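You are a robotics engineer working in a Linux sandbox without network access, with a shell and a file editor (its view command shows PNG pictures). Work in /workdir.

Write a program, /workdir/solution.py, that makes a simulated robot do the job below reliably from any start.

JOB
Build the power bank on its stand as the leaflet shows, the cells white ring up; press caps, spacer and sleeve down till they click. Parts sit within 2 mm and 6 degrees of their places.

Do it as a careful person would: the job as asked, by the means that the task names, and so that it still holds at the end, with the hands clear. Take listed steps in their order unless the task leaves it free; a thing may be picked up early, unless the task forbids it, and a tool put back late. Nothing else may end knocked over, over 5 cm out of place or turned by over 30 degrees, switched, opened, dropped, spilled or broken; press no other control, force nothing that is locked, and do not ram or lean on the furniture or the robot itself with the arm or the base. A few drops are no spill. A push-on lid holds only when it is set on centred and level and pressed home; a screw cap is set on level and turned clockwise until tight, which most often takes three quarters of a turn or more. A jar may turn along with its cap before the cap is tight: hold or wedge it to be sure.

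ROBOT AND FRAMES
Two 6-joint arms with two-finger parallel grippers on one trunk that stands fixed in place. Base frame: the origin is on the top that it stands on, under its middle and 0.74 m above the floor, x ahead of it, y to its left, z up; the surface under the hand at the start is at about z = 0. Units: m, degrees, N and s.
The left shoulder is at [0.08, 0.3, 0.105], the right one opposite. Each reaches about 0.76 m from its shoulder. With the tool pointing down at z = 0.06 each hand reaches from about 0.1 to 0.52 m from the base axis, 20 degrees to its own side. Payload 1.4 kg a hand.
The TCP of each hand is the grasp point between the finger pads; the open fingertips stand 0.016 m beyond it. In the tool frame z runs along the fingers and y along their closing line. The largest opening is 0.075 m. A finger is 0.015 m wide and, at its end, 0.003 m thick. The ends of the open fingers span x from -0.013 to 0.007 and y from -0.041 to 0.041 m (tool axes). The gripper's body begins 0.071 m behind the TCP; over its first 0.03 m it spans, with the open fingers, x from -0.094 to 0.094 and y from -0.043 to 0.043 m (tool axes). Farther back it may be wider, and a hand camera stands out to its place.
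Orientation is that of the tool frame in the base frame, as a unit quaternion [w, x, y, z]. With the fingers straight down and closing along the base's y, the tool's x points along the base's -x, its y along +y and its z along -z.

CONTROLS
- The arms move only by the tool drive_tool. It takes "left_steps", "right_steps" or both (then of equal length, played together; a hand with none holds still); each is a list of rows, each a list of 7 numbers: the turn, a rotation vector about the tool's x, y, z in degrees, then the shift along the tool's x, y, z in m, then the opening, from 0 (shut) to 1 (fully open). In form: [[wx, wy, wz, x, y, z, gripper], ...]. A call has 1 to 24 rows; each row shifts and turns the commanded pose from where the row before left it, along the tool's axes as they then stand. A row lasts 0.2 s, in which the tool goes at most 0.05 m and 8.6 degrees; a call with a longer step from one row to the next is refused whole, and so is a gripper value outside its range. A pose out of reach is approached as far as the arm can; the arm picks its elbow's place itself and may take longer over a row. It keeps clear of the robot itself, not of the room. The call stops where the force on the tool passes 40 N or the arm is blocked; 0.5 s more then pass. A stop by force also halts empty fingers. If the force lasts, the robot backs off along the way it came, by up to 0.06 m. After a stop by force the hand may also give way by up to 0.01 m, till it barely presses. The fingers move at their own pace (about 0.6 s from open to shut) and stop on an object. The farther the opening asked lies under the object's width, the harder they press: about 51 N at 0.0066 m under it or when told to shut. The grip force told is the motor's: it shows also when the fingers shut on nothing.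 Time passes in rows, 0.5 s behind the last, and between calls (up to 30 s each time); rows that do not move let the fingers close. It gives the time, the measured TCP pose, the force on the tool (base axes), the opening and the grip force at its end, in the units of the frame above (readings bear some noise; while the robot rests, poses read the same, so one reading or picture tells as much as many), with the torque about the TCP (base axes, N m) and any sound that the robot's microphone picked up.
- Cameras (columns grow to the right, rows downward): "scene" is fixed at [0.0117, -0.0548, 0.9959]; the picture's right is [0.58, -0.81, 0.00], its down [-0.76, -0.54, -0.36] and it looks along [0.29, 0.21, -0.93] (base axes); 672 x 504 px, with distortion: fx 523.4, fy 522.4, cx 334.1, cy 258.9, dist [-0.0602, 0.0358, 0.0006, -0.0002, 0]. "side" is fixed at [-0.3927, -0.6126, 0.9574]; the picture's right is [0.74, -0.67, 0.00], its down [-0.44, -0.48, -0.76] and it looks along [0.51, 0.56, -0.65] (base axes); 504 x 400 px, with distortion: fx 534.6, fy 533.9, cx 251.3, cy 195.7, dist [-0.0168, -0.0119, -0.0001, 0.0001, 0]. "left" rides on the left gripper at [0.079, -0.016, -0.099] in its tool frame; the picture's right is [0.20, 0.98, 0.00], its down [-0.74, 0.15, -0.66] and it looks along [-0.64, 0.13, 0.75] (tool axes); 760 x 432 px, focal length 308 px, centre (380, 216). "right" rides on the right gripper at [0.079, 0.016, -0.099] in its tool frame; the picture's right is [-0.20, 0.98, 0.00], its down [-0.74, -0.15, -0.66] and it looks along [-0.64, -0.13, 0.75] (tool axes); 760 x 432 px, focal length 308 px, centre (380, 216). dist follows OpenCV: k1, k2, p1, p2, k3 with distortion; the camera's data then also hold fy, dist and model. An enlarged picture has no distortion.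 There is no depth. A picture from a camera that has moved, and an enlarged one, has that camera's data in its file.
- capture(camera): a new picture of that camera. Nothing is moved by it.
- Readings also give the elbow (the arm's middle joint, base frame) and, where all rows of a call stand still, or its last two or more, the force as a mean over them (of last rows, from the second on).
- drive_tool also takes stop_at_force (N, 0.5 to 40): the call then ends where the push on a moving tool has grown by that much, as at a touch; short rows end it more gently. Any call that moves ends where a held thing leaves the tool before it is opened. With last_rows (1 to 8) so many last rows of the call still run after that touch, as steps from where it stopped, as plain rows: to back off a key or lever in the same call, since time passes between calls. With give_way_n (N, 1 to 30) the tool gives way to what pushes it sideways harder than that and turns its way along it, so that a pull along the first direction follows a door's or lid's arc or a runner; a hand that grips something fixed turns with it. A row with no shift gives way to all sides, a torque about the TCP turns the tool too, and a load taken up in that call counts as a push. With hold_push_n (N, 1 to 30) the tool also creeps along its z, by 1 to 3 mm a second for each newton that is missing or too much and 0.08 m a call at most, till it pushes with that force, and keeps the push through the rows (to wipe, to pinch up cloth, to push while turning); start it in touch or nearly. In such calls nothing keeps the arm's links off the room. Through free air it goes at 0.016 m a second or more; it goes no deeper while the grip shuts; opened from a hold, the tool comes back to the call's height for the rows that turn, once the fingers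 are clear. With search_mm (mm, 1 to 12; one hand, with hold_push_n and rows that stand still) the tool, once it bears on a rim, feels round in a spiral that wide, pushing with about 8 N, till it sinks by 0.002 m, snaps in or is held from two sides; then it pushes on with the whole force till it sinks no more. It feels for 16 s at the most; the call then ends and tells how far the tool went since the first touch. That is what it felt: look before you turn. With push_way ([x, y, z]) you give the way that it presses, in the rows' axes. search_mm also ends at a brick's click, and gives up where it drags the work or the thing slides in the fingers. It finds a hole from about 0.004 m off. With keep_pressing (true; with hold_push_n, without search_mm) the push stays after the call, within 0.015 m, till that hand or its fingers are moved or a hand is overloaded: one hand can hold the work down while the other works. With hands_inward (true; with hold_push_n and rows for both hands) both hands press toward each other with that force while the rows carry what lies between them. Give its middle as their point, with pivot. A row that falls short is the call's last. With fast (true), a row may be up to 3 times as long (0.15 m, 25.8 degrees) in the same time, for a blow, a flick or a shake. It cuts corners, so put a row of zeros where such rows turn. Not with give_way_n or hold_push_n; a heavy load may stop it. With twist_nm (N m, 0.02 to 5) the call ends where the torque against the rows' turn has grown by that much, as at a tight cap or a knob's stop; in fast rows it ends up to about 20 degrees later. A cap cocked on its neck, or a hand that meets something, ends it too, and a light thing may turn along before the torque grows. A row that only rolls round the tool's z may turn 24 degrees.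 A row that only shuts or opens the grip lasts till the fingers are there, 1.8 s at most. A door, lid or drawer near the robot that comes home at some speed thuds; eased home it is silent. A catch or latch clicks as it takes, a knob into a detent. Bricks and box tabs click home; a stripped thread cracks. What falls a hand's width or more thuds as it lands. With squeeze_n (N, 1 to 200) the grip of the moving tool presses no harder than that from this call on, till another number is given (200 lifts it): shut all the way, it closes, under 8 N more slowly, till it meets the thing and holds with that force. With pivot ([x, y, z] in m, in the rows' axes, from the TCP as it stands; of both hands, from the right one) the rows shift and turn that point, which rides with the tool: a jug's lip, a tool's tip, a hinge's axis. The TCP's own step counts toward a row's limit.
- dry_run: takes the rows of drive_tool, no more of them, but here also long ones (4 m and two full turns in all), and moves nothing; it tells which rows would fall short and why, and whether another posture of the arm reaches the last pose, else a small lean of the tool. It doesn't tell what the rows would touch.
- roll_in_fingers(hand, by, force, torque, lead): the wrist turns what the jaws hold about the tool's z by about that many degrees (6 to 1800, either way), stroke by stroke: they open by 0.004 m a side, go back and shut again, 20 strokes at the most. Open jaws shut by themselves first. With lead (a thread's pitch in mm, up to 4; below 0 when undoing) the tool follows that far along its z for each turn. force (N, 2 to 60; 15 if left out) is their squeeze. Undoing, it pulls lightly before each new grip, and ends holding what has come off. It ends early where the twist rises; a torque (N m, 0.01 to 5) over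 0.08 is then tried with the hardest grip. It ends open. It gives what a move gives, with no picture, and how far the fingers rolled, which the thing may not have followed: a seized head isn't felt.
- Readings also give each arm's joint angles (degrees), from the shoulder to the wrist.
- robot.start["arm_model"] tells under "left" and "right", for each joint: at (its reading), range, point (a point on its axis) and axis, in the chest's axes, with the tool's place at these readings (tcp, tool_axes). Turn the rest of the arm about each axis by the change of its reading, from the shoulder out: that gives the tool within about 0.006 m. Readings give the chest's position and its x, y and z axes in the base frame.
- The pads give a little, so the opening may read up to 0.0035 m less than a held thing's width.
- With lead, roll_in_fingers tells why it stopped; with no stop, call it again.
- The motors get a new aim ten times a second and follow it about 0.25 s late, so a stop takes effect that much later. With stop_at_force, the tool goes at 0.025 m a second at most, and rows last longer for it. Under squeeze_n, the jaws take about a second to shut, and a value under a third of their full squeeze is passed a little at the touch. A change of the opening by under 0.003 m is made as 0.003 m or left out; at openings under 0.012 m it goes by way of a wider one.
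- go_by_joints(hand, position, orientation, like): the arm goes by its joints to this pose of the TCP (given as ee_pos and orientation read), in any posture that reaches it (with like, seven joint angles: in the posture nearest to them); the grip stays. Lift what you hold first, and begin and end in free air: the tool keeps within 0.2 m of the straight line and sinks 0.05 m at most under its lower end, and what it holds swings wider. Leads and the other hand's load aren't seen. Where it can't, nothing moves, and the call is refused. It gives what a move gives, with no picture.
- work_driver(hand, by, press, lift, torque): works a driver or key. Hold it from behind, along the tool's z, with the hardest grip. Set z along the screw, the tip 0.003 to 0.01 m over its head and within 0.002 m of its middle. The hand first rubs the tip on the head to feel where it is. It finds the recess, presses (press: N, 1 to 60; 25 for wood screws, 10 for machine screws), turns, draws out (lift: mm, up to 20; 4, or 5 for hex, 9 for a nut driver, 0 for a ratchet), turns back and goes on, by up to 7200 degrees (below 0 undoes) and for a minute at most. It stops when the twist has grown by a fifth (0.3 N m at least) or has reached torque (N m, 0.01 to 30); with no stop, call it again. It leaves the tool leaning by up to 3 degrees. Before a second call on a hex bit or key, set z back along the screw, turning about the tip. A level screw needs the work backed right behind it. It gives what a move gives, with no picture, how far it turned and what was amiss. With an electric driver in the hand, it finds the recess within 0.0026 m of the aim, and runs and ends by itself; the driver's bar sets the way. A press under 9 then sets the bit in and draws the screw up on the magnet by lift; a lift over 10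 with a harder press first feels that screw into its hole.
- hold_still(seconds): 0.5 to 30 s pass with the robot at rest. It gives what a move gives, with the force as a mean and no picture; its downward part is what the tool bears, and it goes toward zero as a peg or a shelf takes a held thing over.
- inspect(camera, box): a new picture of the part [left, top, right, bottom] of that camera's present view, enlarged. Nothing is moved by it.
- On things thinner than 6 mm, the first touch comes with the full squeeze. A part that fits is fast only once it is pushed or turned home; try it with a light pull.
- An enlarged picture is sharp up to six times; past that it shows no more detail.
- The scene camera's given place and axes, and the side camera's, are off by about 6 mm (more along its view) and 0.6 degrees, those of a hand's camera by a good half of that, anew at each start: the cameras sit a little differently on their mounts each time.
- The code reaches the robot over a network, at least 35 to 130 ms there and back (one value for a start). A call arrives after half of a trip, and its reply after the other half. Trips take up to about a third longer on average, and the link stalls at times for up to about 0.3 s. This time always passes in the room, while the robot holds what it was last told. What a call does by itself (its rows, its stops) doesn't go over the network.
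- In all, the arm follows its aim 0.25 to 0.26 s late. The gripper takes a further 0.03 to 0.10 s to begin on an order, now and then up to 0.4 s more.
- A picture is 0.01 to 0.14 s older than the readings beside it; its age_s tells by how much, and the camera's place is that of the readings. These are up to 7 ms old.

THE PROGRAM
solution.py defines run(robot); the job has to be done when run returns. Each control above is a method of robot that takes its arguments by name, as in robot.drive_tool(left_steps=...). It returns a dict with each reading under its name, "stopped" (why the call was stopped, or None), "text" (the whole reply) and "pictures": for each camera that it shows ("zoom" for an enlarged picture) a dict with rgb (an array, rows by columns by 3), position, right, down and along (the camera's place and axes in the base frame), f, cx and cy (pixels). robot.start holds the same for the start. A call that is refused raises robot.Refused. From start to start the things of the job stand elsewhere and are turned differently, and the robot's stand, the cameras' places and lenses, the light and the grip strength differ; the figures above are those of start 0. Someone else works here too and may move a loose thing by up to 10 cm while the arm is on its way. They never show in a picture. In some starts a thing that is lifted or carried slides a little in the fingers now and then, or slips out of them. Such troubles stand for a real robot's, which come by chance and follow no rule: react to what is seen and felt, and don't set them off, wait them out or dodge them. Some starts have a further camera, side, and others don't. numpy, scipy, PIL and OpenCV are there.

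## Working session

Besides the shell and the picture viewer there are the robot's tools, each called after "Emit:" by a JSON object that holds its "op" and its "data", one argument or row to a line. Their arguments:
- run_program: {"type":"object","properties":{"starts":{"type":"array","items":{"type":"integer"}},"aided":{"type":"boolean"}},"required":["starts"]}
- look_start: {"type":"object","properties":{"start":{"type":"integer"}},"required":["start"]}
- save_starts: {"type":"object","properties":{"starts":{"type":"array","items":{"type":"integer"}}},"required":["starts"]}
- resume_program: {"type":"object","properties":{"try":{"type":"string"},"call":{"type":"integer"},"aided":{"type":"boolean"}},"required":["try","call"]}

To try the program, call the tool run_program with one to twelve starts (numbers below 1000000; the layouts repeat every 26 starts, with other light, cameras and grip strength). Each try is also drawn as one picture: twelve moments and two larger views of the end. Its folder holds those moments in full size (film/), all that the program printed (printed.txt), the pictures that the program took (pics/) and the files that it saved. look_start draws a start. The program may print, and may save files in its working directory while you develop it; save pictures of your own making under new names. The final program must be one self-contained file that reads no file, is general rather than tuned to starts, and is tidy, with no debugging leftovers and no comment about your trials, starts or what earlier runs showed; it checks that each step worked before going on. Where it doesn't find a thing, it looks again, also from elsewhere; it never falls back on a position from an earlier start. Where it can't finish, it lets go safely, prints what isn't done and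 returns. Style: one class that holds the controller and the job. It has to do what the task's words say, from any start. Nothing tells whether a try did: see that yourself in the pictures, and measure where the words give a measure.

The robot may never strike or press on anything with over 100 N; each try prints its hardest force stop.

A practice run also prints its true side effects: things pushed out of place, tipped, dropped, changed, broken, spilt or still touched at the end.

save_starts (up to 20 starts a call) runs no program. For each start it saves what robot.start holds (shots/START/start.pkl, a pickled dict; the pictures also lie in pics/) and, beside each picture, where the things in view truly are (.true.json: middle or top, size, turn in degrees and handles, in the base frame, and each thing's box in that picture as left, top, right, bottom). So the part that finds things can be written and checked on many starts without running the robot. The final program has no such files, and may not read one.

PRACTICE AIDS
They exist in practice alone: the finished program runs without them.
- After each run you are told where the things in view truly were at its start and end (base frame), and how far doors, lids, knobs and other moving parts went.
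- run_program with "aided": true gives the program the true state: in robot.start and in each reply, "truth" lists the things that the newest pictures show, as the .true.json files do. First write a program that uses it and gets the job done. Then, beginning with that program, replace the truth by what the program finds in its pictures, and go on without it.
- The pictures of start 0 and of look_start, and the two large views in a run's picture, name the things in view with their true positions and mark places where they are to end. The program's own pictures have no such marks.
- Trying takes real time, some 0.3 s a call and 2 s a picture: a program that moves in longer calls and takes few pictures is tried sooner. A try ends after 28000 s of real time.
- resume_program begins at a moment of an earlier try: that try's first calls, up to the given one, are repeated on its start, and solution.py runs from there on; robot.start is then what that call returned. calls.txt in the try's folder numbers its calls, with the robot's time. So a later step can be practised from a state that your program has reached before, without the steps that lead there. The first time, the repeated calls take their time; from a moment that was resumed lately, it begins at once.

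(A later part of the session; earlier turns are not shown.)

View /workdir/runs/028_start0/film.png

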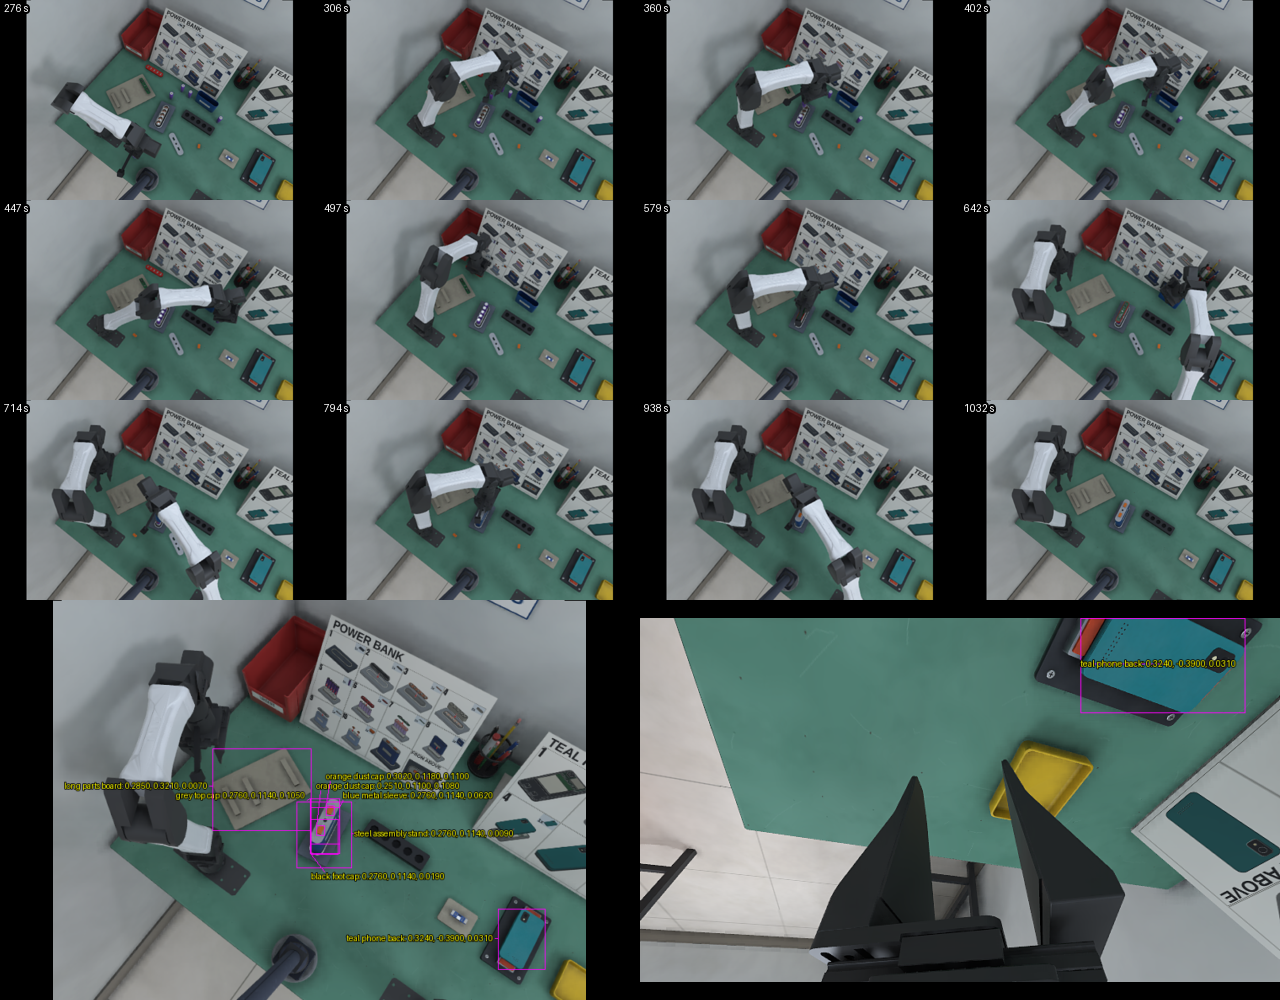

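```bash
cd /workdir && grep -vE "   mv|route|observe|lowered|TRUE cell" runs/028_start0/log.txt | cut -c1-150
```

```text
LOAD diff 0.10
333 PLAN bridge [470 294 0] left lean 10 z 20 cost 0.4 seat 0/1
346 width bridge 25.30
352 align bridge [-1.35 -0.80 0.00 -0.32 -0.43 -0.88] 2.01
354 align bridge [-0.37 -0.53 0.00 -0.44 -0.40 0.20] 0.78
356 align bridge [-0.46 -0.37 0.00 -0.37 -0.41 -0.10] 0.64
358 misfit bridge [-0.28 0.11 -3.63 0.90 0.49 -0.13]
361 misfit bridge [0.24 0.18 -3.61 0.79 0.13 -0.10]
361 checked bridge True
361 fitted bridge True 0
   TRUE bridge [0.0 0.0 87.0] [0.079, 0.094] yaw 0.0 tilt 0
SNAP bridge1 361
361 PLAN board [364 281 13] left lean 0 z 15 cost 0.0 seat 0/1
367 width board 18.60
   TEXT stopped in row 6 (left hand): the held thing left the tool; the commanded pose is now the measured one
368 TROUBLE the left arm was stopped: stopped in row 6 (left hand): the held thing left the tool; the commanded pose is now the measured one
SNAP search382 382
382 adopt board scene f1570 OK m0.98 s1.00 [0.0 0.0 0.0 0.0 0.0 0.0]
382 PLAN board [363 282 13] left lean 0 z 15 cost 0.0 seat 0/1
389 width board 18.80
394 align board [-2.22 -1.04 -0.00 -0.49 0.05 -0.63] 2.67
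396 align board [-0.43 0.36 0.00 0.15 -0.46 0.07] 0.60
398 misfit board [-0.61 0.36 2.48 0.67 0.24 0.17]
401 misfit board [0.17 0.11 -0.06 -0.52 0.82 -0.15]
401 checked board True
401 fitted board True 0
   TRUE board [-1.0 0.2 95.0] [0.09, 0.1] yaw 0.0 tilt 0
SNAP board1 401
401 PLAN sleeve [454 -31 0] left lean 20 z 48 cost 3.7 seat 0/1
414 width sleeve 0.80
416 TROUBLE the sleeve was not gripped well
416 PLAN sleeve [454 -32 0] right lean 30 z 62 cost 3.7 seat 0/1
429 width sleeve 1.00
431 TROUBLE the sleeve was not gripped well
431 PLAN sleeve [466 -28 0] right lean 30 z 62 cost 3.7 seat 0/1
440 width sleeve 29.00
446 align sleeve [-1.12 -3.05 0.00 -0.11 0.02 0.22] 3.42
448 align sleeve [-0.72 -3.20 0.00 0.46 0.10 -0.01] 3.29
450 align sleeve [-0.98 -1.65 0.00 1.13 0.21 0.00] 1.92
452 align sleeve [-0.54 -1.80 -0.00 1.06 0.05 0.36] 2.16
454 align sleeve [-1.14 -3.18 -0.00 1.22 0.26 -0.00] 3.38
456 align sleeve [-0.76 -2.36 0.00 -0.08 -0.11 -0.05] 2.52
458 align sleeve [-0.22 -1.88 0.00 0.34 -0.14 -0.10] 1.97
460 align sleeve [0.20 -2.30 -0.00 0.37 -0.31 -0.14] 2.42
462 align sleeve [0.74 0.48 -0.00 0.83 -0.30 0.31] 1.04
464 misfit sleeve [0.86 0.38 72.15 0.64 -0.18 0.30]
467 align sleeve [-0.82 -3.32 -0.00 -0.38 0.24 -0.40] 3.73
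469 align sleeve [-1.42 -3.57 -0.00 -0.44 0.40 -0.31] 4.08
471 align sleeve [0.90 0.76 -0.00 0.24 0.02 -0.00] 1.18
473 align sleeve [0.85 3.14 0.00 0.88 0.19 0.07] 3.31
475 align sleeve [0.43 0.32 -0.00 0.48 0.29 -0.04] 0.55
477 misfit sleeve [-0.11 -0.33 62.55 -0.82 1.10 -0.01]
480 press 6.00 3.30 79.96
481 press 12.00 5.80 79.54
482 press 18.00 6.80 79.43
483 press 24.00 8.70 78.73
484 press 30.00 9.60 77.71
485 press 36.00 12.60 77.88
486 press 42.00 13.70 77.19
487 press 48.00 14.50 75.89
488 press 54.00 17.50 75.87
   TEXT heard: snap
489 press 60.00 19.30 74.73
493 misfit sleeve [0.96 -1.81 1.53 -0.80 -0.72 0.18]
493 checked sleeve False
493 fitted sleeve False 1
   TRUE sleeve [0.0 0.0 62.0] [0.019, 0.105] yaw 1.0 tilt 0
SNAP sleeve1 493
493 PLAN top cap [203 -19 1] left lean 0 z 20 cost 0.1 seat 0/1
502 width top cap 28.80
508 align top cap [-0.55 1.02 -0.00 -0.15 0.08 -0.40] 1.45
510 align top cap [0.25 0.20 -0.00 -0.31 -0.14 0.66] 0.78
512 align top cap [-0.17 -0.16 -0.00 -0.51 0.08 0.36] 0.49
514 misfit top cap [-0.23 0.48 1.29 0.10 0.23 0.40]
517 misfit top cap [-0.13 0.32 1.46 -0.22 0.13 0.52]
517 checked top cap True
523 press 6.00 12.60 124.75
   TEXT heard: snap
524 press 12.00 15.10 123.81
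528 misfit top cap [0.67 0.68 0.16 0.12 -0.18 0.38]
528 fitted top cap True 1
   TRUE top cap [0.0 0.0 105.0] [0.101, 0.109] yaw 1.0 tilt 0
SNAP topcap1 528
528 PLAN dust cap [255 -114 0] left lean 0 z 21 cost 0.3 seat -26/1
536 width dust cap 10.80
542 align dust cap [-1.79 -0.25 0.00 0.66 -1.10 -0.40] 1.81
544 align dust cap [0.12 -0.05 -0.00 0.01 -0.09 1.39] 0.13
546 misfit dust cap [0.30 0.07 2.15 0.61 0.63 1.47]
549 misfit dust cap [0.64 -0.19 1.62 -0.36 1.61 0.20]
549 checked dust cap True
555 press 6.00 5.40 129.31
556 press 12.00 9.10 128.97
557 press 18.00 11.90 128.80
558 press 24.00 15.80 128.14
   TEXT heard: snap
559 press 30.00 19.20 127.00
563 misfit dust cap [0.51 0.12 -0.94 0.01 1.29 0.45]
563 fitted dust cap True 1
   TRUE dust cap [25.3 0.0 108.0] [0.104, 0.113] yaw 1.0 tilt 0
SNAP dustcap1 563
563 PLAN dust cap [125 168 -0] right lean 30 z 21 cost 3.7 seat 26/1
575 width dust cap 10.90
581 align dust cap [4.01 -3.37 0.00 -0.14 -0.71 -0.85] 5.23
583 align dust cap [3.33 -0.11 0.00 1.16 -1.80 -0.33] 3.33
585 align dust cap [-0.29 0.58 -0.00 0.46 -0.43 3.12] 0.64
587 misfit dust cap [-0.43 1.50 4.32 0.06 -0.87 3.12]
590 align dust cap [2.96 -2.16 0.00 0.44 -0.54 -0.23] 3.67
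592 align dust cap [0.13 -1.29 0.00 0.15 0.48 2.40] 1.29
594 align dust cap [0.79 0.45 -0.00 0.94 0.35 1.48] 0.91
596 align dust cap [0.91 -0.47 0.00 0.24 0.41 2.87] 1.02
598 align dust cap [-0.16 1.22 0.00 0.54 0.97 3.38] 1.23
600 align dust cap [0.44 -0.30 -0.00 -0.33 1.02 4.64] 0.53
602 TROUBLE the dust cap sits badly in the fingers
606 align dust cap [1.14 0.56 0.00 0.20 -0.89 -0.48] 1.27
608 align dust cap [0.61 0.96 0.00 -0.53 -0.47 1.29] 1.14
610 align dust cap [0.92 -0.27 0.00 -0.49 -0.76 -0.34] 0.96
612 align dust cap [0.81 1.06 -0.00 -0.67 -0.56 0.43] 1.33
614 align dust cap [-0.56 -2.13 -0.00 -0.64 -0.47 -1.43] 2.20
616 align dust cap [-0.06 -0.27 0.00 -0.34 -0.50 -1.34] 0.28
618 misfit dust cap [1.00 1.30 3.43 -0.61 -1.17 -1.41]
621 align dust cap [3.15 -0.37 0.00 0.03 -0.06 -0.30] 3.17
623 align dust cap [0.31 0.40 -0.00 -0.34 0.83 2.11] 0.50
625 misfit dust cap [1.25 1.68 3.16 -0.39 1.37 2.12]
628 align dust cap [-0.52 1.60 0.00 0.55 -0.11 0.02] 1.69
630 align dust cap [1.01 0.24 0.00 -0.43 -0.58 1.36] 1.04
632 align dust cap [-0.77 -1.63 -0.00 -0.35 -0.38 0.27] 1.80
634 align dust cap [-0.09 -0.28 0.00 0.03 -0.56 -0.15] 0.29
636 misfit dust cap [-1.19 0.30 3.89 0.12 2.57 -0.07]
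639 misfit dust cap [-1.76 0.78 2.88 0.48 -5.96 -0.83]
639 checked dust cap False
645 press 6.00 4.40 124.31
646 press 12.00 7.00 124.17
647 press 18.00 9.00 123.01
648 press 24.00 10.40 123.75
649 press 30.00 12.40 122.94
650 press 36.00 13.00 122.90
651 press 42.00 14.60 121.77
652 press 48.00 14.70 121.79
653 press 54.00 17.20 120.88
654 press 60.00 18.70 120.27
655 press 66.00 19.70 120.39
656 press 72.00 20.20 120.08
657 press 78.00 21.40 119.63
661 misfit dust cap [0.19 -0.46 1.04 -0.15 -0.15 -0.19]
661 fitted dust cap True 0
   TRUE dust cap [25.3 0.0 108.0] [0.104, 0.113] yaw 1.0 tilt 0
   TRUE dust cap [-26.3 0.1 110.0] [0.105, 0.114] yaw 1.0 tilt 0
SNAP dustcap2 661
```

```bash
cd /workdir && awk '$1>=401 && $1<=448' runs/028_start0/log.txt | cut -c1-170 | grep -v "^$"; python3 dev/show.py 028_start0 403,405,419,421,444,446 "cols=2,gamma=.7"
```

```text
401 observe bridge left f495 OK m1.00 s0.48 [0.4 0.5 -0.2 -0.0 0.1 0.1]
401 observe stand left f495 OK m0.75 s0.59 [-0.7 0.0 0.7 -0.0 -0.0 -0.0]
401 observe board left f495 OK m0.97 s0.91 [0.3 0.2 -1.2 -0.6 0.8 -0.1]
401 misfit board [0.17 0.11 -0.06 -0.52 0.82 -0.15]
401 checked board True
401 fitted board True 0
401 PLAN sleeve [454 -31 0] left lean 20 z 48 cost 3.7 seat 0/1
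401 route left 0.0 [-35 12 -1 -37 50 -57 -37 50 -57]
402    mv l 23 t587 d [-2.1 37.9 -56.1 4.4 -18.0 100.0] miss [0.05 0.58 -2.02 1.00 0.50 -0.34] F [-3.3 1.0 -1.2]
403 observe sleeve left f307 OK m1.00 s0.88 [2.4 -1.0 0.2 -0.3 -0.4 -0.1]
404    mv l 3 t589 d [-0.1 -1.6 5.3 -3.0 -0.9 0.3] miss [0.13 1.03 -1.00 0.78 -0.05 0.40] F [0.7 0.0 -0.8]
405 observe sleeve left f476 OK m0.97 s0.89 [-0.2 0.7 2.0 0.3 -0.2 -0.1]
406    mv l 19 t593 d [-0.2 5.7 3.7 -10.5 0.1 -0.4] miss [0.06 0.38 -1.87 1.00 0.14 -0.01] F [-4.0 2.3 -0.7]
406 lowered [-2.44 2.37 -5.52 -0.58 -0.21 0.11]
407    mv l 13 t596 d [0.0 0.7 0.0 0.0 0.0 0.0] miss [0.10 -0.70 0.20 -0.80 -0.10 0.00] F [-0.5 1.0 0.2]
407 lowered [-3.16 4.99 -4.67 -1.03 -0.62 0.19]
408    mv l 3 t598 d [-0.2 0.5 -1.6 2.3 -0.0 0.0] miss [-0.04 0.14 -0.43 -0.02 0.04 -0.01] F [-4.6 2.2 -0.4]
409    mv l 7 t600 d [0.0 -0.9 3.7 -2.5 -0.0 0.0] miss [0.06 0.61 -1.52 -0.10 0.04 -0.01] F [3.7 -2.2 0.5]
409 lowered [-2.85 4.73 -1.15 -0.84 -0.51 0.23]
410    mv l 4 t601 d [-0.1 0.2 -1.8 2.6 -0.0 0.0] miss [0.16 0.54 -0.93 0.18 0.04 -0.01] F [-2.9 1.8 -0.9]
411    mv l 7 t603 d [-0.2 -1.3 4.2 -2.7 -0.0 0.0] miss [-0.04 0.31 -0.22 -0.70 0.04 -0.01] F [3.9 -3.1 0.4]
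411 lowered [-1.49 2.74 1.96 -0.49 -0.30 0.21]
412    mv l 4 t605 d [0.0 0.5 -3.1 3.2 -0.0 0.0] miss [-0.04 -0.16 1.27 -1.02 0.04 -0.01] F [-2.8 2.3 -1.1]
413    mv l 4 t606 d [0.0 -0.6 2.0 -1.5 -0.0 0.0] miss [0.06 0.31 -0.62 0.00 0.04 -0.01] F [3.8 -2.8 1.3]
413 lowered [-0.57 1.94 -0.10 -0.29 -0.13 0.03]
414 width sleeve 0.80
416    mv l 12 t612 d [0.1 -5.3 -7.6 11.8 -0.0 0.1] miss [0.10 0.84 0.61 -0.40 0.02 0.10] F [-1.7 0.7 -0.8]
416 TROUBLE the sleeve was not gripped well
416 PLAN sleeve [454 -32 0] right lean 30 z 62 cost 3.7 seat 0/1
416 route left 0.0 [-37 52 -58 30 -8 13 30 -8 13]
418    mv l 27 t619 d [66.8 -59.8 70.9 -3.1 18.1 -57.7] miss [0.40 -0.62 0.46 -0.84 -0.80 0.70] F [1.0 0.3 0.5]
418 route right 0.0 [-60 -10 12 30 38 -38 30 38 -38]
420    mv r 31 t626 d [90.8 47.0 -49.9 -11.9 24.2 -51.2] miss [0.28 -0.82 1.24 -0.74 -0.30 0.55] F [-1.8 -1.7 -1.3]
421 observe sleeve right f307 OK m0.95 s0.75 [3.4 -17.7 4.3 -0.1 -0.8 -4.6]
422    mv r 5 t628 d [-1.2 1.3 3.7 -6.9 -0.4 3.3] miss [0.26 -0.80 2.00 -0.21 0.04 -0.44] F [-0.4 0.6 0.2]
423 observe sleeve right f525 OK m0.95 s0.80 [-1.3 -2.2 -0.0 0.1 -0.2 -0.3]
424    mv r 15 t632 d [-0.6 0.4 10.8 -12.1 0.1 0.4] miss [-0.42 0.31 0.29 0.07 -0.65 -0.22] F [0.5 0.4 1.3]
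424 lowered [7.09 -3.13 0.86 0.27 0.87 0.49]
425    mv r 5 t634 d [0.5 -0.4 -1.9 1.7 0.7 0.2] miss [0.27 0.21 0.41 -0.50 -0.25 0.09] F [-0.2 -0.6 -1.8]
426    mv r 5 t635 d [-0.3 -0.1 1.2 -1.2 0.3 -0.1] miss [-0.04 0.10 -1.23 1.05 -0.06 -0.21] F [1.8 1.0 1.0]
426 lowered [-2.52 -1.30 -3.99 0.12 -0.01 -0.20]
427    mv r 13 t638 d [0.0 0.6 0.0 0.0 0.0 0.0] miss [0.20 0.12 0.40 -0.30 0.10 0.00] F [-2.0 -2.2 -0.5]
427 lowered [0.47 0.80 2.87 -0.59 0.41 -0.06]
428    mv r 13 t642 d [0.0 -0.3 0.0 0.0 0.0 0.0] miss [0.10 -0.46 0.30 -0.20 0.00 0.10] F [-0.1 0.1 0.8]
428 lowered [-2.64 1.39 -1.18 -0.17 -0.02 -0.32]
429 width sleeve 1.00
431    mv r 10 t648 d [0.0 1.0 -15.6 14.5 -0.0 0.0] miss [-0.00 -0.34 1.49 -0.75 0.10 -0.10] F [-3.5 -2.4 -1.2]
431 TROUBLE the sleeve was not gripped well
431 PLAN sleeve [466 -28 0] right lean 30 z 62 cost 3.7 seat 0/1
431 route right 0.0 [30 39 -35 29 40 -41 29 40 -41]
432    mv r 2 t649 d [-0.3 1.1 -6.5 4.2 -0.3 0.2] miss [-0.05 -0.30 0.55 -0.63 0.04 -0.01] F [-3.1 -2.2 -0.2]
433 observe sleeve right f307 OK m0.99 s0.73 [-1.6 -14.0 0.7 -0.2 -0.1 6.9]
434    mv r 6 t651 d [-1.6 5.1 -3.7 2.5 2.5 -8.8] miss [0.26 -0.08 0.13 0.34 -0.38 0.45] F [-2.7 -1.5 -0.6]
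435 observe sleeve right f537 OK m0.92 s0.78 [-0.2 0.0 0.3 0.3 -0.1 -0.1]
436    mv r 16 t655 d [-0.3 -1.8 15.1 -13.6 0.5 -0.4] miss [-0.13 1.10 0.36 -0.13 0.18 -0.50] F [0.7 0.2 1.1]
436 lowered [6.53 0.86 8.40 -1.04 0.49 0.21]
437    mv r 6 t657 d [0.1 -1.1 -2.2 2.0 -0.2 0.5] miss [0.36 0.76 -0.67 0.95 0.09 -0.10] F [0.3 -0.6 -1.1]
438    mv r 5 t658 d [-0.4 -0.8 2.5 -2.8 -0.1 0.1] miss [-0.05 0.39 -0.04 0.39 0.10 -0.10] F [2.9 2.4 -0.5]
438 lowered [2.42 1.30 2.23 -0.57 0.28 0.27]
439    mv r 13 t661 d [0.0 -0.4 0.0 0.0 0.0 0.0] miss [0.10 -0.02 0.50 -0.30 0.10 0.00] F [-2.2 -0.3 0.1]
439 lowered [1.33 2.41 1.70 -0.53 0.10 0.09]
440 width sleeve 29.00
441    mv r 6 t665 d [0.0 0.3 -6.2 5.9 0.0 0.0] miss [-0.00 0.40 0.60 0.00 0.00 -0.10] F [-3.2 -2.5 -2.3]
441 route right 0.0 [28 44 -34 68 35 -56 68 38 -47]
443    mv r 27 t671 d [40.2 -5.3 -12.9 15.9 -51.2 112.1] miss [-0.32 -0.04 1.69 -0.42 0.80 -0.59] F [0.0 0.5 -0.2]
444 observe sleeve right f307 OK m0.90 s0.78 [-0.2 0.1 0.4 0.3 0.5 0.3]
444 observe bridge right f307 OK m1.00 s0.19 [0.9 1.7 1.8 0.4 -0.3 0.1]
444 observe stand right f307 OK m0.95 s0.13 [-0.6 0.7 0.7 0.2 0.1 0.2]
444 observe board right f307 OK m0.97 s0.23 [0.2 0.6 -0.3 -0.1 0.1 0.6]
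445    mv r 15 t675 d [0.7 -4.0 8.4 -7.2 -1.5 0.8] miss [0.24 -0.47 1.41 -0.51 0.26 -0.27] F [0.9 -1.6 0.2]
446 observe sleeve right f399 OK m0.89 s0.78 [-0.0 -0.1 0.0 -0.1 -0.0 -0.0]
446 observe bridge right f399 NO None
446 observe stand right f399 OK m0.82 s0.14 [-4.1 2.5 2.6 0.1 0.2 0.5]
446 observe board right f399 NO None
446 align sleeve [-1.12 -3.05 0.00 -0.11 0.02 0.22] 3.42
447    mv r 13 t679 d [0.0 -0.5 0.0 -0.6 0.1 0.2] miss [-0.10 -0.19 0.80 -0.13 0.08 -0.22] F [-1.2 -2.7 -1.8]
448 observe sleeve right f399 OK m0.89 s0.78 [0.0 -0.1 0.0 -0.0 -0.0 -0.1]
448 observe bridge right f399 OK m0.98 s0.20 [0.1 0.8 0.7 0.0 -0.1 0.3]
448 observe stand right f399 OK m0.81 s0.13 [-0.7 -0.2 2.2 -0.0 -0.1 -0.0]
448 observe board right f399 NO None
448 align sleeve [-0.72 -3.20 0.00 0.46 0.10 -0.01] 3.29Traceback (most recent call last):
  File "/workdir/dev/show.py", line 25, in <module>
    a=sys.argv; show(a[1],[int(x) for x in a[2].split(',')],**eval('dict(%s)'%(a[3] if len(a)>3 else '')))
                ~~~~^^^^^^^^^^^^^^^^^^^^^^^^^^^^^^^^^^^^^^^^^^^^^^^^^^^^^^^^^^^^^^^^^^^^^^^^^^^^^^^^^^^^^^
  File "/workdir/dev/show.py", line 16, in show
    L=[o for o in O if o['n']==n and o['kind'] in MODELS]; v=oview(L[0]); L=[o for o in L if o['id']==L[0]['id']]
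                                                                   ~^^^
IndexError: list index out of range
```

```bash
cd /workdir && python3 dev/show.py 028_start0 405,421,423,433,444,448 "cols=2,gamma=.7"
```

```text
(no output)
```

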